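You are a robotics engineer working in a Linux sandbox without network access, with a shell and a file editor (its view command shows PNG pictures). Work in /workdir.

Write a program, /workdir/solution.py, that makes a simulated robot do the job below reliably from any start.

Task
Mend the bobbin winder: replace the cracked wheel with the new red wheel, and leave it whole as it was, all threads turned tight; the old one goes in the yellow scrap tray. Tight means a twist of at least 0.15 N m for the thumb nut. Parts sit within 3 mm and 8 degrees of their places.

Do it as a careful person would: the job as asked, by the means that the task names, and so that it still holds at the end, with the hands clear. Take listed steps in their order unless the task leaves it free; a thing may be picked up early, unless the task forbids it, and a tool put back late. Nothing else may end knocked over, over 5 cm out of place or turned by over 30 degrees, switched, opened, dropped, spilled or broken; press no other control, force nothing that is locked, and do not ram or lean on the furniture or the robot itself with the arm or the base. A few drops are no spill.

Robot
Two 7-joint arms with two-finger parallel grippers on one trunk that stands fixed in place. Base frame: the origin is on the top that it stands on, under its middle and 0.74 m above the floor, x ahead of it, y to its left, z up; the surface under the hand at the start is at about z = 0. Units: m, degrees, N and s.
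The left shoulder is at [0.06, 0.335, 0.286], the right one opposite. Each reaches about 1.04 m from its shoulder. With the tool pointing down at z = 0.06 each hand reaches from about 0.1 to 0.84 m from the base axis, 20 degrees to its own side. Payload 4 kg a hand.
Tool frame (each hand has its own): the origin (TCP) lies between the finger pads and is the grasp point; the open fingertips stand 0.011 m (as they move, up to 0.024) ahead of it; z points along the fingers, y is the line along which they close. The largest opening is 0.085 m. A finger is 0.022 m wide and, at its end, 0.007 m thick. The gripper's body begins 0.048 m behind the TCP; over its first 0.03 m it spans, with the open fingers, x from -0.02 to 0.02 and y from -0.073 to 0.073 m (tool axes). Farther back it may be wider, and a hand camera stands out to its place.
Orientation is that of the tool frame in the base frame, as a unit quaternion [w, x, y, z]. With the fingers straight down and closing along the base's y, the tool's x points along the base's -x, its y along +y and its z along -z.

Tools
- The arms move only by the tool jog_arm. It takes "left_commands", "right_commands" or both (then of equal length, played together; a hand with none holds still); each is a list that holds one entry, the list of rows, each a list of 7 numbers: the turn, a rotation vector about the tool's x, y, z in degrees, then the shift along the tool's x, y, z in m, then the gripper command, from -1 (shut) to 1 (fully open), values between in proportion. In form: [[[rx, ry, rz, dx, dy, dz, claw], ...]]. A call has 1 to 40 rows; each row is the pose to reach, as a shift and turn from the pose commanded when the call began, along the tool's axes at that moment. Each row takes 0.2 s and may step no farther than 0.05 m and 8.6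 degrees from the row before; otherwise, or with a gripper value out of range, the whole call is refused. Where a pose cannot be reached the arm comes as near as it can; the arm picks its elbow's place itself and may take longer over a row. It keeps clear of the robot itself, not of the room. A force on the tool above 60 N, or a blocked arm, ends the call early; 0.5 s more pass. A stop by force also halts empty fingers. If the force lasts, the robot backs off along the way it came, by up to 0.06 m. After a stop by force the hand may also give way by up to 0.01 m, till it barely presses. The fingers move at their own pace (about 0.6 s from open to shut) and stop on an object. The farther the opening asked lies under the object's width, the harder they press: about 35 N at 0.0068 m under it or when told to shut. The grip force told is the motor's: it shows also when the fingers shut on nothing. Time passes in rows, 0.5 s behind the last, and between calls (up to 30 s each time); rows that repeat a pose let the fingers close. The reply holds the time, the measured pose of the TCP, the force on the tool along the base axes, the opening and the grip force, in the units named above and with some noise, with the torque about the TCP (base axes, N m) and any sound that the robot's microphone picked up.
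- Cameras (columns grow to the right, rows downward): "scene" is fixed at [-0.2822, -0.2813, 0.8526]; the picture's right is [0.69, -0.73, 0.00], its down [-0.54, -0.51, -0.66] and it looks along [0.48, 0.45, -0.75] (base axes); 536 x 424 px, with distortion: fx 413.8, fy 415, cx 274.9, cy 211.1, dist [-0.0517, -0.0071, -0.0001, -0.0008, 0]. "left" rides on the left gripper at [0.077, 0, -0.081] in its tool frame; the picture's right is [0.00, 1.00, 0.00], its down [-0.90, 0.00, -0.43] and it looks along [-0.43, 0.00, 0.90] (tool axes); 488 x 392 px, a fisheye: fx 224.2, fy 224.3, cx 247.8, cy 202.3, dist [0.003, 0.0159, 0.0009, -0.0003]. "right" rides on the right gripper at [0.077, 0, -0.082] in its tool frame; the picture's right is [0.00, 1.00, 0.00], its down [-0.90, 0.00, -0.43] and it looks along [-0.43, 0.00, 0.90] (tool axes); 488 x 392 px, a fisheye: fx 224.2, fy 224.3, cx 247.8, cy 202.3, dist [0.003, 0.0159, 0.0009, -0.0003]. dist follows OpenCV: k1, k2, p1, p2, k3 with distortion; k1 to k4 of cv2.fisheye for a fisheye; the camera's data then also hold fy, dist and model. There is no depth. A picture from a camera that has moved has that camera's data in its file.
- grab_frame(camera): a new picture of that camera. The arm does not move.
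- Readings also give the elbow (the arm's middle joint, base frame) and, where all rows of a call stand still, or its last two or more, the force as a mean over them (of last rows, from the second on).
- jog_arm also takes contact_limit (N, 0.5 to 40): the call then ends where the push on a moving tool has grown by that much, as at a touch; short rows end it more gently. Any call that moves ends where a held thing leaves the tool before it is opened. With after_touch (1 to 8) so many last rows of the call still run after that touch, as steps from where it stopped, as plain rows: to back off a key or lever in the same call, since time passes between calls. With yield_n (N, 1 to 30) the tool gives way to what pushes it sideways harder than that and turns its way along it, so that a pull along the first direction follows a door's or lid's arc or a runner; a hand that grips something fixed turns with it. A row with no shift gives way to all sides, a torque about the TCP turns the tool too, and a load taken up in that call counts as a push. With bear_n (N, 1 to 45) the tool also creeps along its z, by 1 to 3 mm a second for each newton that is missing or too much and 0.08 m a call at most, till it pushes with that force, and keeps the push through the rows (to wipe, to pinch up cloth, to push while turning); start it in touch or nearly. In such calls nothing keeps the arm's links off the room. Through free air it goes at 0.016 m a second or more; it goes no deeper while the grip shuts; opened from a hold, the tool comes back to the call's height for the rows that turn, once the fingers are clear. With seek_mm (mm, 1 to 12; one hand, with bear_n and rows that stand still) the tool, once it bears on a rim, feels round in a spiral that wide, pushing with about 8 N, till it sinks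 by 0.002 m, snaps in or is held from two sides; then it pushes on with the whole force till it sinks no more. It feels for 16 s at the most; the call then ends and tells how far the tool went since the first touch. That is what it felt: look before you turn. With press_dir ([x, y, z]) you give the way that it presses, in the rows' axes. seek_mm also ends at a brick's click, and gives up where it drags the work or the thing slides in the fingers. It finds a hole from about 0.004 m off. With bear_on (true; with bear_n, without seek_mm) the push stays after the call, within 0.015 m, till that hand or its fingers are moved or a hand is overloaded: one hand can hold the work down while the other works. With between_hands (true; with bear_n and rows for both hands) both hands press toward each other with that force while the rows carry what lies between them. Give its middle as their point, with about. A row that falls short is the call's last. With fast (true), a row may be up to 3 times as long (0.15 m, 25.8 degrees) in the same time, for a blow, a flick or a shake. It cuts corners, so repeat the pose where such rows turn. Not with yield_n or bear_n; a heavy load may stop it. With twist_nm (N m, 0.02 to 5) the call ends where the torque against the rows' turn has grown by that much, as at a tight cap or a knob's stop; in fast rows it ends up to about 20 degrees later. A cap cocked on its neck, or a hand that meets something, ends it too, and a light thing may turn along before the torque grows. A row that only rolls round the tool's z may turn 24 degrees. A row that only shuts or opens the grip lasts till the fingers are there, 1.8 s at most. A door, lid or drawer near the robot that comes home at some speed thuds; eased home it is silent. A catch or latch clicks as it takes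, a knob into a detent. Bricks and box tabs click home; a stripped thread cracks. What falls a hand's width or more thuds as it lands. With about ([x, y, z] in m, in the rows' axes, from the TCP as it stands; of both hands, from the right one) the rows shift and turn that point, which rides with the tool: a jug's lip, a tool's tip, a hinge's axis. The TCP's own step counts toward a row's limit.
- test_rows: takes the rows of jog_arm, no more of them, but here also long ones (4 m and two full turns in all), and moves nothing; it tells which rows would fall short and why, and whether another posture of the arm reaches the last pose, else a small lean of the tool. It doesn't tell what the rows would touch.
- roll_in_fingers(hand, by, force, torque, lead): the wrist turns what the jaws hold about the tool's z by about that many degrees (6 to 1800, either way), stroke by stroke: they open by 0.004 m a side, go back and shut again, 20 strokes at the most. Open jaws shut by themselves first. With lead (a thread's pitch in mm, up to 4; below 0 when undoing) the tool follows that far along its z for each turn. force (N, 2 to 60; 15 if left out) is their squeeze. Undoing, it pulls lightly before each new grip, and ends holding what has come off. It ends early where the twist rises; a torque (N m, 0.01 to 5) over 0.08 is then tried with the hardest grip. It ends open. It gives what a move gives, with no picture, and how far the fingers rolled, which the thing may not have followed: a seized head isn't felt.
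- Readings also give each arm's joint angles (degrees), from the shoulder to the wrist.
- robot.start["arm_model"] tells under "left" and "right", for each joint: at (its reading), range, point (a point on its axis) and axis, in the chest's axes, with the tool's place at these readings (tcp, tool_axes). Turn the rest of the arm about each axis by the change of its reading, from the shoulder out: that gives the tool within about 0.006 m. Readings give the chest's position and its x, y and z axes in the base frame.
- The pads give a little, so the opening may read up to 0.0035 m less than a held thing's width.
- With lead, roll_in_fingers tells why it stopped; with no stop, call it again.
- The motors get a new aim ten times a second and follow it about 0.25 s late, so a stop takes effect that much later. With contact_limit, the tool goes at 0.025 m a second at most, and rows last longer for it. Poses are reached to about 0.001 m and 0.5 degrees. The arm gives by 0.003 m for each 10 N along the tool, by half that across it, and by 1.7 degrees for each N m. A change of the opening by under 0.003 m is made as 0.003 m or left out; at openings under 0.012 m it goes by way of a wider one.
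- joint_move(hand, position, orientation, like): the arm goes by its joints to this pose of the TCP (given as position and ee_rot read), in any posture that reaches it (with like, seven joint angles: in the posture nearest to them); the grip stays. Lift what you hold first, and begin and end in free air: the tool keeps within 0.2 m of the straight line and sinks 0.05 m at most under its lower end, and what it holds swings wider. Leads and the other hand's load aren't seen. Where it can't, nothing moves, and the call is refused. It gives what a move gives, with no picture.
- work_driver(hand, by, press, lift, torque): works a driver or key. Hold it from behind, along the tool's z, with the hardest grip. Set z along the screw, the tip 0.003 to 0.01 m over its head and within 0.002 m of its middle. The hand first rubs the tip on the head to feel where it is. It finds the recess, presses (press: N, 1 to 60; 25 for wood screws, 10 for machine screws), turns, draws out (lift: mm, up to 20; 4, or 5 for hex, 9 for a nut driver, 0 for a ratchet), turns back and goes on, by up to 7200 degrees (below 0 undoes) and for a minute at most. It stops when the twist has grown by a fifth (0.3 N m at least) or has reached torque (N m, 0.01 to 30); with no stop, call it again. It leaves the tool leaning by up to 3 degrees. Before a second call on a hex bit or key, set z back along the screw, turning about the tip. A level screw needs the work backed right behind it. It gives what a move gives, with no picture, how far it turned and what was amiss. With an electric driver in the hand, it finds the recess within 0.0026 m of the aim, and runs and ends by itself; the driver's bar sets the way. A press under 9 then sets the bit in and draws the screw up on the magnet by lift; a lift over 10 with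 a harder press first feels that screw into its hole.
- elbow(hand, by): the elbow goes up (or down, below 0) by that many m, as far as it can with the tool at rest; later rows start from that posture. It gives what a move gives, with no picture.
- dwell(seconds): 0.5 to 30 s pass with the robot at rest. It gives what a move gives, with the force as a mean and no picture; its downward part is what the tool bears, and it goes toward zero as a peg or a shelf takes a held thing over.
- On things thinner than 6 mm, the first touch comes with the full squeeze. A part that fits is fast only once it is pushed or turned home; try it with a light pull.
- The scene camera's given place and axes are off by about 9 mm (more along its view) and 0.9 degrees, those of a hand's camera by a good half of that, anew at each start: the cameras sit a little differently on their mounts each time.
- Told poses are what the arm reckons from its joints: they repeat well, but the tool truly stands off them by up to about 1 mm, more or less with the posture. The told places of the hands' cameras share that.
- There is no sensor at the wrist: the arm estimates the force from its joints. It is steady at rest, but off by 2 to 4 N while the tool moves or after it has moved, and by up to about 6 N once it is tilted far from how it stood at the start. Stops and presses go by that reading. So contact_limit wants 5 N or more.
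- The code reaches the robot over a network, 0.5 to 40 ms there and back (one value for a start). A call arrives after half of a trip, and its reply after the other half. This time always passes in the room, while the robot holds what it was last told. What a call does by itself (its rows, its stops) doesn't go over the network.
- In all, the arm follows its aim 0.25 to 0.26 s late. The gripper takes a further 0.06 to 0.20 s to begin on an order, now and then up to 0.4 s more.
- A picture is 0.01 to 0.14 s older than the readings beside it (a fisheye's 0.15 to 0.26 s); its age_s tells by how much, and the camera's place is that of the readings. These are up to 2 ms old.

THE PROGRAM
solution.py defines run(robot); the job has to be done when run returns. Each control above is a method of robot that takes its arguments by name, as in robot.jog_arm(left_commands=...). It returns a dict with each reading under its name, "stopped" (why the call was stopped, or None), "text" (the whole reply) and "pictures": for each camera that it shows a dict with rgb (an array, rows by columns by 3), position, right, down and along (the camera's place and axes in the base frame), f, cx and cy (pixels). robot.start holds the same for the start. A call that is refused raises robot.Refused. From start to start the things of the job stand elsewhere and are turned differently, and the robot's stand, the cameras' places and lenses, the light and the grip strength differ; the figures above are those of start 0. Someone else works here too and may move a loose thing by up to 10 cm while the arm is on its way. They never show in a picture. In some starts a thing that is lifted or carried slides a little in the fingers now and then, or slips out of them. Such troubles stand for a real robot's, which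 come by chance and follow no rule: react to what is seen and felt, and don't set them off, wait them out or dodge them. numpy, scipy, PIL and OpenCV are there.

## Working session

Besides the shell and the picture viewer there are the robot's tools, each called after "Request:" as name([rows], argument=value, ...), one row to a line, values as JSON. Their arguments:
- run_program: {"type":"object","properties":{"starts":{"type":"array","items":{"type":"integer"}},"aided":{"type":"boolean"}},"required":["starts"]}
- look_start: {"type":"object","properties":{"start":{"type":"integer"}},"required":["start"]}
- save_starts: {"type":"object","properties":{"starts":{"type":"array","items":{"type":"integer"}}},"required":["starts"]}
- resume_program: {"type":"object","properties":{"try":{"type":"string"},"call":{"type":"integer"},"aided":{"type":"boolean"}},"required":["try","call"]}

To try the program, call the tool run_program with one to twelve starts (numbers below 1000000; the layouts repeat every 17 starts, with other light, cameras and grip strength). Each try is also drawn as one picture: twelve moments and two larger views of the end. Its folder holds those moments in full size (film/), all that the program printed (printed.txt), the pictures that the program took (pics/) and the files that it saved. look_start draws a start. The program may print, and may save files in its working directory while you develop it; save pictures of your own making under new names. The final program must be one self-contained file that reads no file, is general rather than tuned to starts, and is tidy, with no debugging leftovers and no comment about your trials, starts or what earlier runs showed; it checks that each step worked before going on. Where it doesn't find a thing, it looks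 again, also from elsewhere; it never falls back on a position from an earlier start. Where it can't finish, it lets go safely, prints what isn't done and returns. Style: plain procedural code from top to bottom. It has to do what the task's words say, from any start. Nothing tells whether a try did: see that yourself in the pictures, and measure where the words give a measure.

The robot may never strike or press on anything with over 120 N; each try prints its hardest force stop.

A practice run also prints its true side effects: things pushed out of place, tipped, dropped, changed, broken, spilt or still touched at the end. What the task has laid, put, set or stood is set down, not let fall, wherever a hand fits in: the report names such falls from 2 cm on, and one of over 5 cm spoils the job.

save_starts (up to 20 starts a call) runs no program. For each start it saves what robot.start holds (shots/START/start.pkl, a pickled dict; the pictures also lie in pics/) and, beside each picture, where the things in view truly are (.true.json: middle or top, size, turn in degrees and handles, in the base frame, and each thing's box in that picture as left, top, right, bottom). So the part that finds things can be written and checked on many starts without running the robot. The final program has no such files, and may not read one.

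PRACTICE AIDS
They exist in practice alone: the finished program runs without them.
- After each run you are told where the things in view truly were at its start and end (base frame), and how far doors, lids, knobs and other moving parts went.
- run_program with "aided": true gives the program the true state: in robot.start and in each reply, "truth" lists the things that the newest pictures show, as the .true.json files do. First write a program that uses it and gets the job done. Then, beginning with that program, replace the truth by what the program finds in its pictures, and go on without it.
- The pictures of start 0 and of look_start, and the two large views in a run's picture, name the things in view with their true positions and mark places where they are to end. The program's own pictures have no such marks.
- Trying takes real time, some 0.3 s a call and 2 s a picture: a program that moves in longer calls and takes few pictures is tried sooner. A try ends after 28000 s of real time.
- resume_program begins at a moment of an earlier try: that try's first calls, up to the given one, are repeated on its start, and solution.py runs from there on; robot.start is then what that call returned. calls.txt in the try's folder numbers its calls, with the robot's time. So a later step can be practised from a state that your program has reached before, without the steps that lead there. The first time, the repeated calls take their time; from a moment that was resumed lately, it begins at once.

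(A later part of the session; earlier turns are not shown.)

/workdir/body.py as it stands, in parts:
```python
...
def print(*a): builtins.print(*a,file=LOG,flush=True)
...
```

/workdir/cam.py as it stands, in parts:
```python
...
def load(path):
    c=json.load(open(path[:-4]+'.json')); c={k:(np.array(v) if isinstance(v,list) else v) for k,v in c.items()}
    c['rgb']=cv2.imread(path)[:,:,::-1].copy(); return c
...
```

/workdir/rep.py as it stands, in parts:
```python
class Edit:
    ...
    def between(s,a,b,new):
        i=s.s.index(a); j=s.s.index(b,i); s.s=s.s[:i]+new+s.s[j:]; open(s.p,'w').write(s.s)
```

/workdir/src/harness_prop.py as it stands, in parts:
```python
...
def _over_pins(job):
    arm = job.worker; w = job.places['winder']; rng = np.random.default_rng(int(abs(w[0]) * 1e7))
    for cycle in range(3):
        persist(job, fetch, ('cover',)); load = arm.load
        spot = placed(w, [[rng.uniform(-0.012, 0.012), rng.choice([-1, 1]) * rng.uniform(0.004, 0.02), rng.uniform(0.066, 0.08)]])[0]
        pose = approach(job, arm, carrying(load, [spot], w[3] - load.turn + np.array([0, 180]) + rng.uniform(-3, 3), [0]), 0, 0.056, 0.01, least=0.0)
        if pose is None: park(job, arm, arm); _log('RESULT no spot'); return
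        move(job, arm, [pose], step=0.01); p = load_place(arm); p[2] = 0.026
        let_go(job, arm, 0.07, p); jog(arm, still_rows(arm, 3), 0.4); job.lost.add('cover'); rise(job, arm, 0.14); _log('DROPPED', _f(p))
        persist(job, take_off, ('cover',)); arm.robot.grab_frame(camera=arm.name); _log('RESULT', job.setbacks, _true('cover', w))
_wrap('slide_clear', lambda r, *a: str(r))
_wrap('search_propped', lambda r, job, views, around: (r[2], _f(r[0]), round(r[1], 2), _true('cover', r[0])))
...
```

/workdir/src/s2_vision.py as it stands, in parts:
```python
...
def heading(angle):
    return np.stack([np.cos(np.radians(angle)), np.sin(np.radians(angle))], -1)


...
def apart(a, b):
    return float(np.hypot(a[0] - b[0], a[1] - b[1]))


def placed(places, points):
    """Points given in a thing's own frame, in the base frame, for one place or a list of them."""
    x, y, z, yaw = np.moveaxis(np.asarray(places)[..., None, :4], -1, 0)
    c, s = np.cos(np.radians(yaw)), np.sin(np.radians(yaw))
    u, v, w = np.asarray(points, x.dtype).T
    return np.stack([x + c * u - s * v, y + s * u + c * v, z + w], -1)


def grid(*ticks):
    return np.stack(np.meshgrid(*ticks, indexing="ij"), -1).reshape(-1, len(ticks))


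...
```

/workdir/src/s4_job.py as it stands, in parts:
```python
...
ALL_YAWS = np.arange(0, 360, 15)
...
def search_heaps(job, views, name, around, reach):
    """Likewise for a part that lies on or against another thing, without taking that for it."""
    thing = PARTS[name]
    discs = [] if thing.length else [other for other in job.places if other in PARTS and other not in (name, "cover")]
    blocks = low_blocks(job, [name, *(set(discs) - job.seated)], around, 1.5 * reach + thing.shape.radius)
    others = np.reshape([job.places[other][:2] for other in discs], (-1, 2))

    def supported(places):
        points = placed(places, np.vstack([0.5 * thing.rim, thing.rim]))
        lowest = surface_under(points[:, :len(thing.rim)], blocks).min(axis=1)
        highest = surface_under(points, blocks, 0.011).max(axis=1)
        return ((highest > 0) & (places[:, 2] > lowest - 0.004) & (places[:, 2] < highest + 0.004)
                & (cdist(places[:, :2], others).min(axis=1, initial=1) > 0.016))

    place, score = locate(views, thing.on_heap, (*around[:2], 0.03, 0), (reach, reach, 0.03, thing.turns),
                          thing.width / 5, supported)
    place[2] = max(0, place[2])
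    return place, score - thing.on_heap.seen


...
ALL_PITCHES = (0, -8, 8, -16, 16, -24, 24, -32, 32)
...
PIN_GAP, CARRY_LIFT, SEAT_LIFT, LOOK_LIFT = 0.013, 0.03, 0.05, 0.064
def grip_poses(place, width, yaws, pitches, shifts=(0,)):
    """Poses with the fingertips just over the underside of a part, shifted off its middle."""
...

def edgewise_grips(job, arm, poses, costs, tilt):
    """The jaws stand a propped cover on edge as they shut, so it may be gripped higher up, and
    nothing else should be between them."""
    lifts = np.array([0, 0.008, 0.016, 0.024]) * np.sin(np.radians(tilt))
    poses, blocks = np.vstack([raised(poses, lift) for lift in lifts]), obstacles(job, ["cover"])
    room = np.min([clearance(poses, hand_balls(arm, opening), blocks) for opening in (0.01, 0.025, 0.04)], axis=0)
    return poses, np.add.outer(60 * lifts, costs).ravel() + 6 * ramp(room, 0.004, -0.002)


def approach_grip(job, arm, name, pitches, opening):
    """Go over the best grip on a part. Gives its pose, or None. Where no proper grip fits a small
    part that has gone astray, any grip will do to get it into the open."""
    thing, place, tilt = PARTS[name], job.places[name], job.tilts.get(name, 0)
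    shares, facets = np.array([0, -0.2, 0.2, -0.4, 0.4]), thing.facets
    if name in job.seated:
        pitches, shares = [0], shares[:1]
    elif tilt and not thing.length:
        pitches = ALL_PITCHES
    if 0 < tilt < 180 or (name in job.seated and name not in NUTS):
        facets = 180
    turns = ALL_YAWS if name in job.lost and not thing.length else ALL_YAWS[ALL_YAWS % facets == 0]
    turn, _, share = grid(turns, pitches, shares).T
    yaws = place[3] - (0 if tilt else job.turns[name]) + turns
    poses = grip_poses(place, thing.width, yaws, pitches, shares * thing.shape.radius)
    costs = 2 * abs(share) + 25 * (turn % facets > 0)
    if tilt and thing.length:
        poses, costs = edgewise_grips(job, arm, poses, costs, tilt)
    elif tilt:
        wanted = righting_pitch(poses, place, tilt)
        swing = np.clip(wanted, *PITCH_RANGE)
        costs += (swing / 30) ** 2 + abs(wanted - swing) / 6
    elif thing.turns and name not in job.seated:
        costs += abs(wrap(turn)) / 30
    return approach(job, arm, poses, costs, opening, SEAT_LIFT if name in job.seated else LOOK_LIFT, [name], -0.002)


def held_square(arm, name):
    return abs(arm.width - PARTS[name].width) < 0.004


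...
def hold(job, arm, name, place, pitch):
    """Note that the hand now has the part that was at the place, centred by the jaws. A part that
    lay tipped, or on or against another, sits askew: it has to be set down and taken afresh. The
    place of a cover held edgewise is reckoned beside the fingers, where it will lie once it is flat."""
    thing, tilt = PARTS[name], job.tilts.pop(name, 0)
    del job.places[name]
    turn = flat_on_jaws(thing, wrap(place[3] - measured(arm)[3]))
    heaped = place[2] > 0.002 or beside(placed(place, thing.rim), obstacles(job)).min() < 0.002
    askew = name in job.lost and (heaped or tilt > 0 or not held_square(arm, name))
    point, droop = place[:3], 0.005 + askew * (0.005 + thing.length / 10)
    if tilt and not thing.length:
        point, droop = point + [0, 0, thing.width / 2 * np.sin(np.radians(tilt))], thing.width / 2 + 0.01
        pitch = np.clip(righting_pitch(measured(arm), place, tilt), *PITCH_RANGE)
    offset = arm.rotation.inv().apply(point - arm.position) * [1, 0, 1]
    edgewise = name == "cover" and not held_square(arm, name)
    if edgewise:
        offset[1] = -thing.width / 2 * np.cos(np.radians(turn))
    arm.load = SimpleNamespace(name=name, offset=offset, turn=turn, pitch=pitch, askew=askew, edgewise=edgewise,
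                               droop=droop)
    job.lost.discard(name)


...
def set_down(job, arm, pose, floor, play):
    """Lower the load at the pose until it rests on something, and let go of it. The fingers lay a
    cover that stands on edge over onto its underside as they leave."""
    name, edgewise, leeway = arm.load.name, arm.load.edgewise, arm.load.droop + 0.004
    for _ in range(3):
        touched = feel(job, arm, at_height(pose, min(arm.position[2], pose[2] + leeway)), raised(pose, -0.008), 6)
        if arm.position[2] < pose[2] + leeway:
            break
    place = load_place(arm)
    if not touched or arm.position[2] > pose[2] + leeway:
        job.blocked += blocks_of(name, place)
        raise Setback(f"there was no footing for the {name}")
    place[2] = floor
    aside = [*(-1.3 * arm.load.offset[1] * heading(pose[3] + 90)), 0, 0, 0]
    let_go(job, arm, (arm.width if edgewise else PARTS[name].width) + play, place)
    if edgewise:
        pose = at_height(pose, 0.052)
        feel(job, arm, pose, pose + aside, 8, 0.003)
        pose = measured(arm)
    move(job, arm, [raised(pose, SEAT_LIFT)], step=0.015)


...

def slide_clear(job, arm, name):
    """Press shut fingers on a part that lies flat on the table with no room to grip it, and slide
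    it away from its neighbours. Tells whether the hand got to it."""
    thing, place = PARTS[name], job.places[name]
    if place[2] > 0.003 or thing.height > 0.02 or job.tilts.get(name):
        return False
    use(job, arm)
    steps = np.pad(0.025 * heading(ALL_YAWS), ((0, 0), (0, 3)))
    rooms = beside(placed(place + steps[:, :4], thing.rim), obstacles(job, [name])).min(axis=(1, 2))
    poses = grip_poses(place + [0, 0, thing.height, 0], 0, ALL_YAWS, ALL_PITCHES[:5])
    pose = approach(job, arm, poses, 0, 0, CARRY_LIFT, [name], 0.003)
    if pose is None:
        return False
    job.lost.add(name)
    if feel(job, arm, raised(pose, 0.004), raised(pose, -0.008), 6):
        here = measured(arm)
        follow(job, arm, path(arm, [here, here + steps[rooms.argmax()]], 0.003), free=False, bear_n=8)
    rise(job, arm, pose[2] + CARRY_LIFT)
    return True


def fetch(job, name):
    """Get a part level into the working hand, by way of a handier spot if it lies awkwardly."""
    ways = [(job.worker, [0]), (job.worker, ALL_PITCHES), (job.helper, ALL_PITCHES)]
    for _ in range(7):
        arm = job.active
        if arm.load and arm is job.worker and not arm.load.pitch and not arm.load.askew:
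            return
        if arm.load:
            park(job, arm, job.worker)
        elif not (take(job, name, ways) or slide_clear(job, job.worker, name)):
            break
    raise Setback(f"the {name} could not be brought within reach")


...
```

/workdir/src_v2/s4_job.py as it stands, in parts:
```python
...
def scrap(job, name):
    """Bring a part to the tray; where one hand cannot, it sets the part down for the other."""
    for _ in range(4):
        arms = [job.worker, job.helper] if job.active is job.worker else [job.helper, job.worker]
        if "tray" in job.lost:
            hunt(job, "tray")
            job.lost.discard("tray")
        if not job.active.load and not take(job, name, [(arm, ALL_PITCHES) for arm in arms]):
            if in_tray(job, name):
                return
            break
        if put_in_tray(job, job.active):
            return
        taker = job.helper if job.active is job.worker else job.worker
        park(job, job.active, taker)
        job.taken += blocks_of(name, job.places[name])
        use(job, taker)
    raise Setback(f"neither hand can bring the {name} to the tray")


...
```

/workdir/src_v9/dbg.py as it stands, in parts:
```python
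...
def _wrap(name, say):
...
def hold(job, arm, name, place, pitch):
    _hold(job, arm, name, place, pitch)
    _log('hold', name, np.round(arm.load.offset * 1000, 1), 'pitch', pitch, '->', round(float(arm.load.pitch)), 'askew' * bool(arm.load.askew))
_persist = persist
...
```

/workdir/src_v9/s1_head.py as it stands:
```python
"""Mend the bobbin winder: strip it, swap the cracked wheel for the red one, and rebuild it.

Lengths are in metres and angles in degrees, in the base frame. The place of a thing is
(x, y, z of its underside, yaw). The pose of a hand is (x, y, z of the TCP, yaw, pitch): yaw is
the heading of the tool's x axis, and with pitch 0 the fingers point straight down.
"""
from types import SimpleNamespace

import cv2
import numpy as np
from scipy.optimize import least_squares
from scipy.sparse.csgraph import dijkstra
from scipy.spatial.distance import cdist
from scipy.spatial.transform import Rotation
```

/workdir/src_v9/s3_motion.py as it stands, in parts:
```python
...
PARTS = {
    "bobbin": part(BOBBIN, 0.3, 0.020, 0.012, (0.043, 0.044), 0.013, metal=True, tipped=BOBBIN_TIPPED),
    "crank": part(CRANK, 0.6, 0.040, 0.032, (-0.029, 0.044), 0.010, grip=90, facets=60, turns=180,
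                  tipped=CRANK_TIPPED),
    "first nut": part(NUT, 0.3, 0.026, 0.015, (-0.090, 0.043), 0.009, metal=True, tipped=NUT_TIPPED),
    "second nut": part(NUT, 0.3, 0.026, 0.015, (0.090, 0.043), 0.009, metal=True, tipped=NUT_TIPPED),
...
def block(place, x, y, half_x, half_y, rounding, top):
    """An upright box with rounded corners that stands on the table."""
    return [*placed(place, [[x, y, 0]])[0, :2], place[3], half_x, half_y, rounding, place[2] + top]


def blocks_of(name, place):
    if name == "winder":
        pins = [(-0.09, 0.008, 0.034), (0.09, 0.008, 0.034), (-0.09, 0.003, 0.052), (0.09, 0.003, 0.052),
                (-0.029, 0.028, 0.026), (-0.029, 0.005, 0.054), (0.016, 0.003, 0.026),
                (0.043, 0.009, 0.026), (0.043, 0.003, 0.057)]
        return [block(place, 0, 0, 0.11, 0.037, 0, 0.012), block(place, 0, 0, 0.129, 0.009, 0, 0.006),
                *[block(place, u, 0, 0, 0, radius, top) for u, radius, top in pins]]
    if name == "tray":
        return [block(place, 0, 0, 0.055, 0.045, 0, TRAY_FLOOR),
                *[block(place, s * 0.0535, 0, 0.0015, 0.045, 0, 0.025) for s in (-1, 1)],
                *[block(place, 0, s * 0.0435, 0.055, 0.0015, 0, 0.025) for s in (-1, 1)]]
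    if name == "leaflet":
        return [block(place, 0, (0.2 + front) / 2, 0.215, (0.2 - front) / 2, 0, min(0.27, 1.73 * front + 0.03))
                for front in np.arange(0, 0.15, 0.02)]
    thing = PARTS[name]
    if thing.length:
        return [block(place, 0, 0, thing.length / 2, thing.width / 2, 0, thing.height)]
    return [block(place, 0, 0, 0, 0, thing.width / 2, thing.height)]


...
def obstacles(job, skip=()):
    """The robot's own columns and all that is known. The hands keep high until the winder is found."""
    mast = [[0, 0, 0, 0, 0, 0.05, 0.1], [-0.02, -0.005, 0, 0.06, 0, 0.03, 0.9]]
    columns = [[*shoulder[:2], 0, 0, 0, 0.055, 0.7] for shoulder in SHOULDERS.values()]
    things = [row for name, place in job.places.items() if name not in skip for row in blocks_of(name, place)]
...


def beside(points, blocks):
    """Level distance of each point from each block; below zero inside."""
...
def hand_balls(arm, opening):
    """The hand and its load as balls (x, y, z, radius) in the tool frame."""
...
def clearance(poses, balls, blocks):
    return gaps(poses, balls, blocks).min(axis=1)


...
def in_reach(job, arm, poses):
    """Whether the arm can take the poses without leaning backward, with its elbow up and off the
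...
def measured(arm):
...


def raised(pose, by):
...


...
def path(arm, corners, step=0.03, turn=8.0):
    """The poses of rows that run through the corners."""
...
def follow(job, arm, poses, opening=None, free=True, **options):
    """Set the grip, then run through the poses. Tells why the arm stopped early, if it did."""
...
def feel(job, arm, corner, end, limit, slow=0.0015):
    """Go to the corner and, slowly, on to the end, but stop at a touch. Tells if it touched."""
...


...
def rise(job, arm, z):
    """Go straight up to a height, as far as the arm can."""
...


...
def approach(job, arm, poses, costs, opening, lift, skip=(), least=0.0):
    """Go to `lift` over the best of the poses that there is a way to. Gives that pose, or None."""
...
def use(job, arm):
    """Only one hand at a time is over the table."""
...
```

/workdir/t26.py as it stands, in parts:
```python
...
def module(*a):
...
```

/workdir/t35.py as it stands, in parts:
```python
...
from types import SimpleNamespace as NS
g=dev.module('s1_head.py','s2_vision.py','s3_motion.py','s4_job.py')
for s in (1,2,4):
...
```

```bash
cd /workdir && cat > /tmp/e3.py <<'EOF'
from rep import Edit
e=Edit('s3_motion.py')
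e('''        return [block(place, 0, (0.2 + front) / 2, 0.215, (0.2 - front) / 2, 0, min(0.27, 1.73 * front + 0.03))
                for front in np.arange(0, 0.15, 0.02)]''','''        steps = [(0, 0.014), (0.008, 0.032), *[(y, min(0.27, 1.73 * y + 0.03)) for y in np.arange(0.02, 0.15, 0.02)]]
        return [block(place, 0, (0.2 + front) / 2, 0.215, (0.2 - front) / 2, 0, top) for front, top in steps]''')
e=Edit('s4_job.py')
e('''    others = np.reshape([job.places[other][:2] for other in discs], (-1, 2))
''','''    screws = [] if thing.length else placed(job.places["winder"], [[-0.121, 0, 0], [0.121, 0, 0]])
    others = np.reshape([place[:2] for place in (*screws, *map(job.places.get, discs))], (-1, 2))
''')
e('''    shares, facets = np.array([0, -0.2, 0.2, -0.4, 0.4]), thing.facets
''','''    shares, facets = grip_shares(job, name), thing.facets
''')
e('''def edgewise_grips(''','''def grip_shares(job, name):
    """How far off its middle a part may be gripped, in shares of its radius."""
    return np.array([0, -0.2, 0.2, -0.4, 0.4] + [-0.6, 0.6, -0.8, 0.8] * (name == "cover" and name in job.lost))


def edgewise_grips(''')
e('''    askew = name in job.lost and (heaped or tilt > 0 or not held_square(arm, name))''',
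'''    askew = name in job.lost and (heaped or tilt > 0 or not held_square(arm, name) or apart(place, arm.position) > 0.05)''')
e.between('def slide_clear(','def fetch(','''def best_slide(job, arm, name):
    """The step over the table after which a part can best be gripped, and that meets least on the way."""
    thing, place = PARTS[name], job.places[name] * [1, 1, 0, 1]
    lengths, ways = grid(np.arange(0.025, 0.03 + thing.length / 2, 0.025), place[3] + ALL_YAWS).T
    steps = np.pad(lengths[:, None] * heading(ways), ((0, 0), (0, 3)))
    yaws, shifts = place[3] + np.arange(0, 360, max(30, thing.facets)), grip_shares(job, name) * thing.shape.radius
    grips = (grip_poses(place, thing.width, yaws, [0], shifts) + steps[:, None]).reshape(-1, 5)
    room = clearance(grips, hand_balls(arm, thing.width + 0.016), obstacles(job, [name]))
    room = np.where(in_reach(job, arm, grips), room, -0.02).reshape(len(steps), -1).max(axis=1)
    costs = 3 * lengths - 100 * np.minimum(room, 0.008) + 0.2 * job.setbacks * job.chance.random(len(steps))
    rims = placed(place + np.multiply.outer(np.linspace(0, 1, 6), steps[:, :4]), thing.rim)
    for skip, weight in (([name], 30), (PARTS, 200)):
        gap = beside(rims, obstacles(job, skip)).min(axis=2)
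        costs += weight * (np.minimum(gap[0], 0.002) - gap.min(axis=0)).max(axis=1)
    return steps[costs.argmin()]


def slide_clear(job, arm, name):
    """Press shut fingers on a part that lies on the table with no room to grip it, and slide it
    away from its neighbours. Tells whether the hand got to it."""
    thing, place, tilt = PARTS[name], job.places[name], job.tilts.get(name, 0)
    if place[2] > 0.012 if thing.length else (place[2] > 0.003 or thing.height > 0.02 or tilt):
        return False
    use(job, arm)
    job.lost.add(name)
    step, proud = best_slide(job, arm, name), thing.width / 2 * np.sin(np.radians(tilt)) + place[2]
    spots = placed(place, grid(np.array([0, -0.2, 0.2, -0.33, 0.33]) * thing.length, [0], [thing.height + proud]))
    poses = np.vstack([grip_poses(spot - [0, 0, place[2]], 0, ALL_YAWS, ALL_PITCHES[:5]) for spot in spots])
    for share in (0.5, 1):
        room = clearance(poses + share * step, hand_balls(arm, 0), obstacles(job, [name]))
        poses = poses[(room > 0.002) & in_reach(job, arm, poses + share * step)]
    pose = approach(job, arm, poses, 10 * np.hypot(*(poses[:, :2] - place[:2]).T), 0, CARRY_LIFT + proud, [name], 0.003)
    if pose is None:
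        return False
    if feel(job, arm, raised(pose, 0.004 + proud), raised(pose, -0.008 - proud), 6):
        here, job.places[name] = measured(arm), place + step[:4]
        follow(job, arm, path(arm, [here, here + step], 0.004), free=False, bear_n=8)
    rise(job, arm, pose[2] + CARRY_LIFT + proud)
    return True


''')
EOF
PYTHONPATH=. python3 /tmp/e3.py && cat > t36.py <<'EOF'
import pickle, numpy as np, dev, sys, time
from types import SimpleNamespace as NS
g=dev.module('s1_head.py','s2_vision.py','s3_motion.py','s4_job.py')
def appr(job,arm,poses,costs,opening,lift,skip=(),least=0.0):
    r=g['ranked'](job,arm,poses,costs,opening,lift,skip,least)
    print('   approach',arm.name,len(poses),'->',len(r),(loc(r[0]),round(r[0][2],3),r[0][4]) if len(r) else None); return None
g['approach']=appr
_bs=g['best_slide']
def bs(*a):
    t=time.time(); r=_bs(*a); print('   slide',loc(np.append(w[:2]+r[:2],[0,0]))[:2],round(time.time()-t,1)); return r
g['best_slide']=bs
for s,k in ((1,0),(1,-1),(2,-1),(4,-1),(5,1),(5,2),(7,-1),(7,5)):
    recs=pickle.load(open(f'runs/038_start{s}/recs.pkl','rb'))
    u=[u for r in recs for u in r.get('uses',[]) if u['kind']=='search_all' and u['name']=='cover'][k]
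    places=u['places']; place,_,tilt=u['result']; places['cover']=place
    w=places['winder']
    def loc(p): d=np.array(p[:2])-w[:2]; return np.round([d@g['heading'](w[3]),d@g['heading'](w[3]+90)],3).tolist()+[round(float(g['wrap'](p[3]-w[3])))]
    print('==',s,tilt,round(place[2],4),loc(place))
    arms=[NS(name=side,shoulder=g['SHOULDERS'][side],load=None) for side in ('left','right')]
    job=NS(places=places,tilts={'cover':tilt},seated={'cracked wheel'},lost={'cover'},turns={'cover':0},setbacks=0,chance=np.random.default_rng(0),active=arms[0])
    g['approach_grip'](job,arms[0],'cover',[0],0.06); g['approach_grip'](job,arms[0],'cover',g['ALL_PITCHES'],0.06)
    g['slide_clear'](job,arms[0],'cover')
EOF
python3 t36.py
```

```text
== 1 0 0.0 [0.022, -0.072, -1]
   approach left 18 -> 0 None
   approach left 162 -> 8 ([0.083, -0.073, -1], np.float64(0.026), np.float64(8.0))
   slide [-0.018, -0.017] 0.0
   approach left 65 -> 65 ([0.022, -0.07, -75], np.float64(0.037), np.float64(8.0))
== 1 0 0.0 [-0.014, 0.065, -2]
   approach left 18 -> 0 None
   approach left 162 -> 0 None
   slide [0.007, 0.024] 0.0
   approach left 297 -> 295 ([-0.083, 0.068, -45], np.float64(0.036), np.float64(0.0))
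== 2 0 0.0045 [-0.007, 0.057, 0]
   approach left 18 -> 0 None
   approach left 162 -> 25 ([0.033, 0.057, 0], np.float64(0.03), np.float64(8.0))
   slide [-0.025, 0.0] 0.1
   approach left 416 -> 403 ([-0.007, 0.057, -90], np.float64(0.04), np.float64(0.0))
== 4 40 0.0 [0.001, 0.043, 177]
   approach left 72 -> 4 ([0.064, 0.039, -3], np.float64(0.04), np.float64(0.0))
   approach left 648 -> 7 ([0.066, 0.039, -3], np.float64(0.041), np.float64(-8.0))
   slide [-0.048, 0.015] 0.0
   approach left 533 -> 523 ([0.001, 0.043, 30], np.float64(0.05), np.float64(0.0))
== 5 0 0.0049 [0.0, 0.061, 0]
   approach left 18 -> 14 ([0.0, 0.061, 0], np.float64(0.03), np.float64(0.0))
   approach left 162 -> 79 ([0.0, 0.061, 0], np.float64(0.03), np.float64(0.0))
   slide [-0.025, 0.043] 0.0
   approach left 494 -> 483 ([0.0, 0.061, 0], np.float64(0.041), np.float64(0.0))
== 5 0 0.0 [0.001, 0.065, 1]
   approach left 18 -> 0 None
   approach left 162 -> 0 None
   slide [-0.001, 0.05] 0.0
   approach left 470 -> 463 ([0.001, 0.065, 0], np.float64(0.036), np.float64(0.0))
== 7 0 0.0003 [0.076, -0.07, 1]
   approach left 18 -> 0 None
   approach left 162 -> 8 ([0.135, -0.069, 1], np.float64(0.027), np.float64(16.0))
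   slide [0.0, -0.025] 0.0
   approach left 74 -> 74 ([0.074, -0.068, -45], np.float64(0.037), np.float64(8.0))
== 7 0 0.0 [0.026, -0.067, 1]
   approach left 18 -> 0 None
   approach left 162 -> 0 None
   slide [0.007, -0.024] 0.0
   approach left 110 -> 110 ([0.026, -0.067, 30], np.float64(0.036), np.float64(0.0))
```

```bash
cd /workdir && sed -i 's/(\[name\], 30), (PARTS, 200)/([name], 40), (PARTS, 200)/' src/s4_job.py && python3 - <<'EOF'
p='/workdir/src/harness_prop.py'; s=open(p).read()
s=s.replace("range(3)","range(4)").replace("rng.choice([-1, 1]) * rng.uniform(0.004, 0.02), rng.uniform(0.066, 0.08)","rng.choice([-1, 1]) * rng.uniform(*((0.002, 0.007), (0.004, 0.02))[cycle % 2]), rng.uniform(*((0.06, 0.066), (0.064, 0.076))[cycle % 2])")
s=s.replace("rng = np.random.default_rng(int(abs(w[0]) * 1e7))","rng = np.random.default_rng(int(abs(w[0]) * 1e7) + 1)")
s=s.replace("_wrap('slide_clear'","_wrap('best_slide', lambda r, *a: str(np.round(r[:2], 3)))\n_wrap('slide_clear'")
open(p,'w').write(s)
p='/workdir/src/dbg.py'; s=open(p).read()
s=s.replace("'askew' * bool(arm.load.askew))","'askew' * bool(arm.load.askew), 'edgewise' * bool(arm.load.edgewise), 'w', arm.width)")
open(p,'w').write(s)
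EOF
./build.sh && cat src/harness_prop.py >> solution.py && python3 -c "compile(open('/workdir/solution.py').read(),'s','exec')"
```

```text
1726 solution.py
```

Request:
run_program(starts=[1,2,4,3,13,14], aided=true)

```text
start 1: the program ran to its end; ended at 1087 s after 592 calls; force stops 0; side effects: none; picture: runs/039_start1/film.png
truly, at the start (base frame, m): drive wheel middle [0.21, -0.231, 0.034], turned -45.0 degrees; red wheel middle [0.001, -0.168, 0.006], turned -28.0 degrees; winder cover middle [0.23, -0.252, 0.039], turned -45.0 degrees; crank wheel middle [0.21, -0.231, 0.06], turned -45.0 degrees; orange bobbin middle [0.261, -0.282, 0.05], turned -45.0 degrees; thumb nut middle [0.167, -0.188, 0.05], turned -45.0 degrees; thumb nut middle [0.294, -0.315, 0.05], turned -45.0 degrees; cracked wheel middle [0.242, -0.263, 0.02], turned -45.0 degrees; winder scrap top [0.421, -0.499, 0.004], turned -45.0 degrees; leaflet middle [0.413, -0.079, 0.133], turned -33.0 degrees; yellow scrap tray middle [0.421, -0.499, 0.013], turned -45.0 degrees
truly, at the end (base frame, m): drive wheel middle [0.21, -0.231, 0.034], turned -45.0 degrees; winding spindle middle [0.261, -0.282, 0.035], turned -45.0 degrees; red wheel middle [0.001, -0.168, 0.006], turned -28.0 degrees; winder cover middle [0.272, -0.194, 0.005], turned -43.0 degrees; crank wheel middle [0.314, -0.157, 0.016], turned 31.0 degrees; orange bobbin middle [0.391, -0.191, 0.006], turned -69.0 degrees; thumb nut middle [0.171, -0.101, 0.007], turned -119.0 degrees; thumb nut middle [0.184, -0.355, 0.007], turned 1.0 degrees; cracked wheel middle [0.242, -0.263, 0.02], turned -45.0 degrees; winder scrap top [0.421, -0.499, 0.004], turned -45.0 degrees; leaflet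 middle [0.413, -0.079, 0.133], turned -33.0 degrees; yellow scrap tray middle [0.421, -0.499, 0.013], turned -45.0 degrees
Setback: the cover was not between the fingers.
Setback: the cover slipped out of the fingers.
Setback: the cover was not between the fingers.
Setback: the cover could not be brought within reach.
Setback: the cover could not be brought within reach.
Setback: the cover could not be brought within reach.
Setback: the cover could not be brought within reach.
Setback: the cover could not be brought within reach.
Setback: the cover could not be brought within reach.
Setback: the cover could not be brought within reach.
Setback: the cover could not be brought within reach.
Setback: the cover could not be brought within reach.
Stopped because the cover could not be brought within reach. Not done: harness.

start 2: the program ran to its end; ended at 1234 s after 787 calls; force stops 0; side effects: none; picture: runs/039_start2/film.png
truly, at the start (base frame, m): drive wheel middle [0.21, -0.231, 0.034], turned -45.0 degrees; red wheel middle [0.073, -0.126, 0.006], turned 15.0 degrees; winder cover middle [0.23, -0.252, 0.039], turned -45.0 degrees; crank wheel middle [0.21, -0.231, 0.06], turned -45.0 degrees; orange bobbin middle [0.261, -0.282, 0.05], turned -45.0 degrees; thumb nut middle [0.167, -0.188, 0.05], turned -45.0 degrees; thumb nut middle [0.294, -0.315, 0.05], turned -45.0 degrees; cracked wheel middle [0.242, -0.263, 0.02], turned -45.0 degrees; winder scrap top [0.367, -0.378, 0.004], turned 32.0 degrees; leaflet middle [0.371, -0.116, 0.133], turned -45.0 degrees; yellow scrap tray middle [0.367, -0.378, 0.013], turned 32.0 degrees
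truly, at the end (base frame, m): drive wheel middle [0.21, -0.231, 0.034], turned -49.0 degrees; winding spindle middle [0.26, -0.282, 0.035], turned -45.0 degrees; red wheel middle [0.073, -0.126, 0.006], turned 15.0 degrees; winder cover middle [0.186, -0.357, 0.005], turned -60.0 degrees; crank wheel middle [0.055, -0.046, 0.016], turned 55.0 degrees; orange bobbin middle [0.08, -0.192, 0.006], turned -45.0 degrees; thumb nut middle [0.019, -0.176, 0.007], turned -45.0 degrees; thumb nut middle [0.006, -0.118, 0.007], turned -15.0 degrees; cracked wheel middle [0.242, -0.263, 0.02], turned -45.0 degrees; winder scrap top [0.367, -0.378, 0.004], turned 32.0 degrees; leaflet middle [0.379, -0.112, 0.133], turned -47.0 degrees; yellow scrap tray middle [0.367, -0.378, 0.013], turned 32.0 degrees
Setback: the cover was not between the fingers.
Setback: the cover was not between the fingers.
Setback: the cover could not be brought within reach.
Setback: the cover could not be brought within reach.
Setback: the cover was not between the fingers.
The winder is mended and the cracked wheel is in the tray.

start 4: the program ran to its end; ended at 862 s after 475 calls; force stops 0; side effects: none; picture: runs/039_start4/film.png
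truly, at the start (base frame, m): drive wheel middle [0.21, -0.231, 0.034], turned -45.0 degrees; red wheel middle [0.302, -0.199, 0.006], turned -90.0 degrees; winder cover middle [0.23, -0.252, 0.039], turned -45.0 degrees; crank wheel middle [0.21, -0.231, 0.06], turned -45.0 degrees; orange bobbin middle [0.261, -0.282, 0.05], turned -45.0 degrees; thumb nut middle [0.167, -0.188, 0.05], turned -45.0 degrees; thumb nut middle [0.294, -0.315, 0.05], turned -45.0 degrees; cracked wheel middle [0.242, -0.263, 0.02], turned -45.0 degrees; winder scrap top [0.205, -0.373, 0.004], turned -129.0 degrees; leaflet middle [0.456, -0.109, 0.133], turned -46.0 degrees; yellow scrap tray middle [0.205, -0.373, 0.013], turned -129.0 degrees
truly, at the end (base frame, m): drive wheel middle [0.21, -0.231, 0.034], turned -43.0 degrees; winding spindle middle [0.261, -0.282, 0.035], turned -45.0 degrees; red wheel middle [0.312, -0.189, 0.006], turned -90.0 degrees; winder cover middle [0.066, -0.147, 0.005], turned -120.0 degrees; crank wheel middle [0.251, -0.128, 0.016], turned -17.0 degrees; orange bobbin middle [0.36, -0.241, 0.006], turned -105.0 degrees; thumb nut middle [0.171, -0.103, 0.007], turned -73.0 degrees; thumb nut middle [0.395, -0.282, 0.007], turned 31.0 degrees; cracked wheel middle [0.242, -0.263, 0.02], turned -44.0 degrees; winder scrap top [0.198, -0.383, 0.004], turned -129.0 degrees; leaflet middle [0.456, -0.109, 0.133], turned -46.0 degrees
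Setback: the cover slipped out of the fingers.
Setback: the cover was not between the fingers.
Setback: the cover was not between the fingers.
The winder is mended and the cracked wheel is in the tray.

start 3: the program ran to its end; ended at 1175 s after 980 calls; force stops 0; side effects: none; picture: runs/039_start3/film.png
truly, at the start (base frame, m): drive wheel middle [0.185, 0.188, 0.034], turned -90.0 degrees; winding spindle middle [0.185, 0.116, 0.035], turned -90.0 degrees; red wheel middle [0.003, 0.21, 0.006], turned 159.0 degrees; winder cover middle [0.185, 0.159, 0.039], turned -90.0 degrees; crank wheel middle [0.185, 0.188, 0.06], turned -90.0 degrees; orange bobbin middle [0.185, 0.116, 0.05], turned -90.0 degrees; thumb nut middle [0.185, 0.249, 0.05], turned -90.0 degrees; thumb nut middle [0.185, 0.069, 0.05], turned -90.0 degrees; cracked wheel middle [0.185, 0.143, 0.02], turned -90.0 degrees; winder scrap top [0.145, -0.15, 0.004], turned -90.0 degrees; leaflet middle [0.478, 0.202, 0.133], turned -80.0 degrees; yellow scrap tray middle [0.145, -0.15, 0.013], turned -90.0 degrees
truly, at the end (base frame, m): drive wheel middle [0.185, 0.188, 0.034], turned -83.0 degrees; winding spindle middle [0.185, 0.116, 0.035], turned -92.0 degrees; red wheel middle [0.003, 0.21, 0.006], turned 159.0 degrees; winder cover middle [0.266, 0.106, 0.005], turned -79.0 degrees; crank wheel middle [0.056, 0.192, 0.016], turned -65.0 degrees; orange bobbin middle [0.06, 0.127, 0.006], turned -58.0 degrees; thumb nut middle [0.231, 0.324, 0.007], turned -14.0 degrees; thumb nut middle [0.245, 0.009, 0.007], turned -41.0 degrees; cracked wheel middle [0.185, 0.143, 0.02], turned -91.0 degrees; winder scrap top [0.145, -0.15, 0.004], turned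 -90.0 degrees; leaflet middle [0.478, 0.202, 0.133], turned -80.0 degrees; yellow scrap tray middle [0.145, -0.15, 0.013], turned -90.0 degrees
Setback: the cover was not between the fingers.
Setback: the cover slipped out of the fingers.
Setback: the cover was not between the fingers.
Setback: the cover was not between the fingers.
Setback: the cover slipped out of the fingers.
Setback: the cover slipped out of the fingers.
Setback: there is no clear way back for the left hand.
Setback: there is no clear way back for the left hand.
Setback: there is no clear way back for the left hand.
Setback: there is no clear way back for the left hand.
Setback: there is no clear way back for the left hand.
Setback: there is no clear way back for the left hand.
Setback: there is no clear way back for the left hand.
Setback: there is no clear way back for the left hand.
Setback: there is no clear way back for the left hand.
Setback: there is no clear way back for the left hand.
While clearing the hands: there is no clear way back for the left hand
Stopped because there is no clear way back for the left hand. Not done: harness.

start 13: the program ran to its end; ended at 699 s after 418 calls; force stops 0; side effects: none; picture: runs/039_start13/film.png
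truly, at the start (base frame, m): drive wheel middle [0.21, -0.231, 0.034], turned -45.0 degrees; red wheel middle [0.157, -0.094, 0.006], turned 34.0 degrees; winder cover middle [0.23, -0.252, 0.039], turned -45.0 degrees; crank wheel middle [0.21, -0.231, 0.06], turned -45.0 degrees; orange bobbin middle [0.261, -0.282, 0.05], turned -45.0 degrees; thumb nut middle [0.167, -0.188, 0.05], turned -45.0 degrees; thumb nut middle [0.294, -0.315, 0.05], turned -45.0 degrees; cracked wheel middle [0.242, -0.263, 0.02], turned -45.0 degrees; winder scrap top [0.421, -0.499, 0.004], turned -45.0 degrees; leaflet middle [0.493, -0.141, 0.133], turned -60.0 degrees; yellow scrap tray middle [0.421, -0.499, 0.013], turned -45.0 degrees
truly, at the end (base frame, m): drive wheel middle [0.21, -0.231, 0.034], turned -46.0 degrees; winding spindle middle [0.261, -0.282, 0.035], turned -45.0 degrees; red wheel middle [0.157, -0.094, 0.006], turned 34.0 degrees; winder cover middle [0.276, -0.133, 0.005], turned -60.0 degrees; crank wheel middle [0.065, -0.177, 0.016], turned -46.0 degrees; orange bobbin middle [0.174, -0.368, 0.006], turned -46.0 degrees; thumb nut middle [0.096, -0.116, 0.007], turned -119.0 degrees; thumb nut middle [0.368, -0.252, 0.007], turned 12.0 degrees; cracked wheel middle [0.242, -0.263, 0.02], turned -44.0 degrees; winder scrap top [0.421, -0.499, 0.004], turned -45.0 degrees; leaflet middle [0.493, -0.141, 0.133], turned -60.0 degrees; yellow scrap tray middle [0.421, -0.499, 0.013], turned -45.0 degrees
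The winder is mended and the cracked wheel is in the tray.

start 14: the program ran to its end; ended at 715 s after 439 calls; force stops 0; side effects: none; picture: runs/039_start14/film.png
truly, at the start (base frame, m): drive wheel middle [0.185, 0.188, 0.034], turned -90.0 degrees; winding spindle middle [0.185, 0.116, 0.035], turned -90.0 degrees; red wheel middle [0.049, 0.192, 0.006], turned 152.0 degrees; winder cover middle [0.185, 0.159, 0.039], turned -90.0 degrees; crank wheel middle [0.185, 0.188, 0.06], turned -90.0 degrees; orange bobbin middle [0.185, 0.116, 0.05], turned -90.0 degrees; thumb nut middle [0.185, 0.249, 0.05], turned -90.0 degrees; thumb nut middle [0.185, 0.069, 0.05], turned -90.0 degrees; cracked wheel middle [0.185, 0.143, 0.02], turned -90.0 degrees; winder scrap top [0.145, -0.15, 0.004], turned -90.0 degrees; leaflet middle [0.494, 0.206, 0.133], turned -86.0 degrees; yellow scrap tray middle [0.145, -0.15, 0.013], turned -90.0 degrees
truly, at the end (base frame, m): drive wheel middle [0.185, 0.188, 0.034], turned -88.0 degrees; winding spindle middle [0.185, 0.116, 0.035], turned -90.0 degrees; red wheel middle [0.049, 0.192, 0.006], turned 152.0 degrees; winder cover middle [0.305, 0.159, 0.005], turned -105.0 degrees; crank wheel middle [0.26, 0.31, 0.016], turned -45.0 degrees; orange bobbin middle [0.065, 0.115, 0.006], turned -74.0 degrees; thumb nut middle [0.2, 0.355, 0.007], turned 43.0 degrees; thumb nut middle [0.245, 0.009, 0.007], turned -34.0 degrees; cracked wheel middle [0.185, 0.143, 0.02], turned -92.0 degrees; winder scrap top [0.145, -0.15, 0.004], turned -90.0 degrees; leaflet middle [0.494, 0.206, 0.133], turned -86.0 degrees
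Setback: the cover was not between the fingers.
Setback: the cover was not between the fingers.
Setback: the cover was not between the fingers.
The winder is mended and the cracked wheel is in the tray.
```

```bash
cd /workdir; cat > hl.sh <<'EOF'
#!/bin/bash
sed -n '/_over_pins/,$p' runs/$1/log.txt | grep -E 'DROPPED|RESULT|search_all|!!|hold |slide' | sed -e "s/search_all ('cover', /S /; s/TRUE \[[^]]*\] //; s/) cpu.*//; s/Setback the cover//; s/ in [a-z_]*$//; s/hold cover/H/; s/pitch [-0-9.]* -> /p/" | cut -c1-120 | awk '{k=$2" "substr($4,1,5)" "substr($5,1,5)} c[k]++<5 || $2=="H" || $2=="RESULT"'
EOF
chmod +x hl.sh; for s in 1 3; do echo "== $s"; ./hl.sh 039_start$s | head -48; done
```

```text
== 1
 342.1 H [ 0.4 -0.  25.3] p0   w 0.0439
 351.8 DROPPED [0.2265, -0.2427, 0.026, -46.3]
 358.1 S 30, [0.2774, -0.1991, 0.0, -50.2], 0.36, 'z[0.0, 0.009] yaw -50.0 tilt 180 d=[-1.6, -0.1]'
 384.8 !!  was not between the fingers
 393.9 S 0, [0.2785, -0.1983, 0.0, -50.3], 0.51, 'z[0.0, 0.009] yaw -50.0 tilt 180 d=[-0.5, 0.7]'
 432.6 H [84.6 -0.  24.4] p0 askew  w 0.0439
 460.6 S 0, [0.1245, -0.0111, 0.0, -105.0], 0.5, 'z[0.0, 0.009] yaw -105.0 tilt 180 d=[-0.5, -0.1]'
 471.7 H [-83.5  -0.   25.5] p0 askew  w 0.0439
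 495.9 S 0, [0.109, -0.0566, 0.0, -104.9], 0.51, 'z[0.0, 0.009] yaw -105.0 tilt 180 d=[-1.0, 0.4]'
 508.6 H [-42.   -0.   25.1] p0   w 0.0439
 518.2 RESULT 1 z[0.0, 0.009] yaw -105.0 tilt 180 d=[134.7, -148.2]
 524.4 H [-0.2  0.  25.3] p0   w 0.0439
 534.6 DROPPED [0.2406, -0.2425, 0.026, -43.3]
 540.8 S 0, [0.2931, -0.207, 0.0, -53.0], 0.51, 'z[0.0, 0.009] yaw -53.0 tilt 0 d=[-0.9, 1.0]'
 550.8 H [63.2 -0.  25.6] p0 askew  w 0.0439
 555.5 !!  slipped out of the fingers
 567.2 S 0, [0.2936, -0.2051, 0.0, -55.5], 0.5, 'z[0.0, 0.009] yaw -55.0 tilt 0 d=[-0.4, 0.9]'
 580.6 H [-5.   0.  26.2] p0 askew  w 0.0444
 609.3 S 0, [0.0942, -0.1167, 0.0, -104.4], 0.52, 'z[0.0, 0.009] yaw -104.0 tilt 0 d=[-0.8, 0.3]'
 619.5 H [ 0.2  0.  24.7] p0   w 0.0439
 628.4 RESULT 1 z[0.0, 0.009] yaw -105.0 tilt 0 d=[133.7, -135.2]
 635.1 H [ 0.2 -0.  25. ] p0   w 0.0439
 645.4 DROPPED [0.2245, -0.2429, 0.026, -44.9]
 652.1 S 0, [0.2825, -0.1979, 0.0065, -39.2], 0.49, 'z[0.0, 0.023] yaw -41.0 tilt 175 d=[-0.5, 0.1]'
 691.4 H [-63.2  -0.   26.2] p0 askew  w 0.0444
 723.4 S 0, [0.1097, -0.0573, 0.0, -104.7], 0.5, 'z[0.0, 0.009] yaw -105.0 tilt 180 d=[-0.3, -0.3]'
 734.3 H [-42.7   0.   24.5] p0   w 0.0439
 743.6 RESULT 0 z[0.0, 0.009] yaw -105.0 tilt 180 d=[134.7, -149.2]
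 750.0 H [-0.1  0.  25.4] p0   w 0.0439
 760.9 DROPPED [0.2365, -0.2319, 0.026, -46.5]
 769.4 S 30, [0.2704, -0.1943, 0.0, -42.6], 0.31, 'z[0.0, 0.009] yaw -43.0 tilt 180 d=[-1.6, -0.3]'
 795.7 !!  was not between the fingers
 804.8 S 80, [0.2986, -0.1145, 0.0, 146.7], 0.25, 'z[0.0, 0.009] yaw -43.0 tilt 180 d=[26.6, 79.5]'
 825.7 best_slide [-0.084  0.055] 
 825.7 slide_clear False 
 835.6 S 80, [0.2853, -0.1018, 0.0065, -33.4], 0.26, 'z[0.0, 0.009] yaw -43.0 tilt 180 d=[13.3, 92.2]'
 857.2 best_slide [-0.071  0.024] 
 857.2 slide_clear False 
 866.3 S 80, [0.2835, -0.0999, 0.0056, -33.4], 0.23, 'z[0.0, 0.009] yaw -43.0 tilt 180 d=[11.5, 94.1]'
 889.6 best_slide [-0.071  0.024] 
 889.6 slide_clear False 
 901.5 S 80, [0.2779, -0.0956, 0.0, -33.4], 0.25, 'z[0.0, 0.009] yaw -43.0 tilt 180 d=[5.9, 98.4]'
 923.8 best_slide [-0.071  0.024] 
 923.8 slide_clear False 
 940.8 S 80, [0.2893, -0.1026, 0.0, -33.6], 0.27, 'z[0.0, 0.009] yaw -43.0 tilt 180 d=[17.3, 91.4]'
 961.7 best_slide [-0.095  0.032] 
 961.7 slide_clear False 
 972.9 S 80, [0.2846, -0.1013, 0.0059, -33.4], 0.26, 'z[0.0, 0.009] yaw -43.0 tilt 180 d=[12.6, 92.7]'
== 3
 335.8 H [ 0.3 -0.  25. ] p0   w 0.0441
 344.8 DROPPED [0.1795, 0.1691, 0.026, -92.6]
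 357.1 S 0, [0.1194, 0.1733, 0.0, -92.6], 0.54, 'z[0.0, 0.009] yaw -92.0 tilt 180 d=[0.4, -1.7]'
 364.2 best_slide [-0.025  0.001] 
 375.2 slide_clear True 
 385.2 S 0, [0.1031, 0.1741, 0.0, -98.1], 0.52, 'z[0.0, 0.009] yaw -98.0 tilt 180 d=[1.1, -0.9]'
 413.0 !!  was not between the fingers
 422.9 S 0, [0.1058, 0.1743, 0.0, -97.0], 0.52, 'z[0.0, 0.009] yaw -97.0 tilt 180 d=[0.8, -1.7]'
 435.1 H [84.5 -0.  24.9] p0 askew  w 0.0441
 461.3 S 0, [0.2895, 0.1581, 0.0, -89.9], 0.52, 'z[0.0, 0.009] yaw -90.0 tilt 180 d=[-0.5, -0.9]'
 470.7 H [-0.3 -0.  25.2] p0   w 0.0441
 479.9 RESULT 1 z[0.0, 0.009] yaw -90.0 tilt 180 d=[-106.1, -1.9]
 485.7 H [-0.1 -0.  24.8] p0   w 0.0441
 494.5 DROPPED [0.1945, 0.158, 0.026, 267.7]
 503.7 S 0, [0.2641, 0.1505, 0.0, -88.8], 0.52, 'z[0.0, 0.009] yaw -89.0 tilt 0 d=[0.1, -1.5]'
 514.2 H [-0.1 -0.  25.5] p0   w 0.0441
 523.9 RESULT 0 z[0.0, 0.009] yaw -90.0 tilt 0 d=[-105.1, -0.9]
 530.0 H [ 0.1 -0.  24.9] p0   w 0.0441
 538.8 DROPPED [0.1881, 0.1627, 0.026, 268.1]
 547.8 S 0, [0.2563, 0.1603, 0.0008, -84.4], 0.52, 'z[0.0, 0.009] yaw -84.0 tilt 180 d=[-0.7, -1.7]'
 559.7 H [83.7 -0.  24.4] p0 askew  w 0.0441
 580.9 S 0, [0.2907, 0.1572, 0.0, -90.6], 0.52, 'z[0.0, 0.009] yaw -90.0 tilt 180 d=[-0.3, -1.8]'
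 591.1 H [-0.4  0.  24.8] p0   w 0.0441
 600.1 RESULT 0 z[0.0, 0.009] yaw -90.0 tilt 180 d=[-106.1, -2.9]
 605.9 H [ 0.5 -0.  25.7] p0   w 0.0441
 608.9 !!  slipped out of the fingers
 619.2 S 0, [0.2482, 0.1532, 0.0, -89.5], 0.52, 'z[0.0, 0.009] yaw -89.0 tilt 180 d=[0.2, -1.8]'
 626.1 best_slide [ 0.022 -0.012] 
 636.5 slide_clear True 
 644.3 S 0, [0.2689, 0.1409, 0.0, -89.1], 0.53, 'z[0.0, 0.009] yaw -89.0 tilt 180 d=[-1.1, -1.1]'
 654.1 H [-0.2  0.  25. ] p0   w 0.0441
 662.9 DROPPED [0.1793, 0.1698, 0.026, 267.1]
 669.4 S 0, [0.1168, 0.1751, 0.0, -93.6], 0.54, 'z[0.0, 0.009] yaw -93.0 tilt 0 d=[-0.2, -1.9]'
 676.3 best_slide [-0.025  0.002] 
 687.0 slide_clear True 
 696.7 S 0, [0.0999, 0.1753, 0.0, -98.1], 0.51, 'z[0.0, 0.009] yaw -98.0 tilt 0 d=[-0.1, -2.7]'
 722.9 !!  was not between the fingers
 732.6 S 0, [0.0976, 0.1769, 0.0, -95.4], 0.52, 'z[0.0, 0.009] yaw -95.0 tilt 0 d=[0.6, -2.1]'
 759.0 !!  was not between the fingers
 773.1 S 0, [0.1041, 0.1769, 0.0, -96.9], 0.53, 'z[0.0, 0.009] yaw -97.0 tilt 0 d=[0.1, -2.1]'
 782.9 H [84.3  0.  25.1] p0 askew  w 0.0441
 807.3 S 0, [0.2906, 0.2036, 0.0, -90.1], 0.52, 'z[0.0, 0.009] yaw -90.0 tilt 0 d=[-0.4, -1.4]'
 819.2 H [ 0.6  0.  25.2] p0   w 0.0441
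 828.7 RESULT 2 z[0.0, 0.009] yaw -90.0 tilt 0 d=[-105.1, 13.1]
 834.7 H [ 0.7 -0.  24.6] p0   w 0.0441
 843.5 DROPPED [0.1958, 0.1585, 0.026, 267.9]
 854.7 S 50, [0.2103, 0.1542, 0.0123, 86.3], 0.33, 'z[0.012, 0.052] yaw -94.0 tilt 52 d=[0.3, -1.8]'
 892.2 H [  0.2 -22.   44.5] p0 askew edgewise w 0.0094
```

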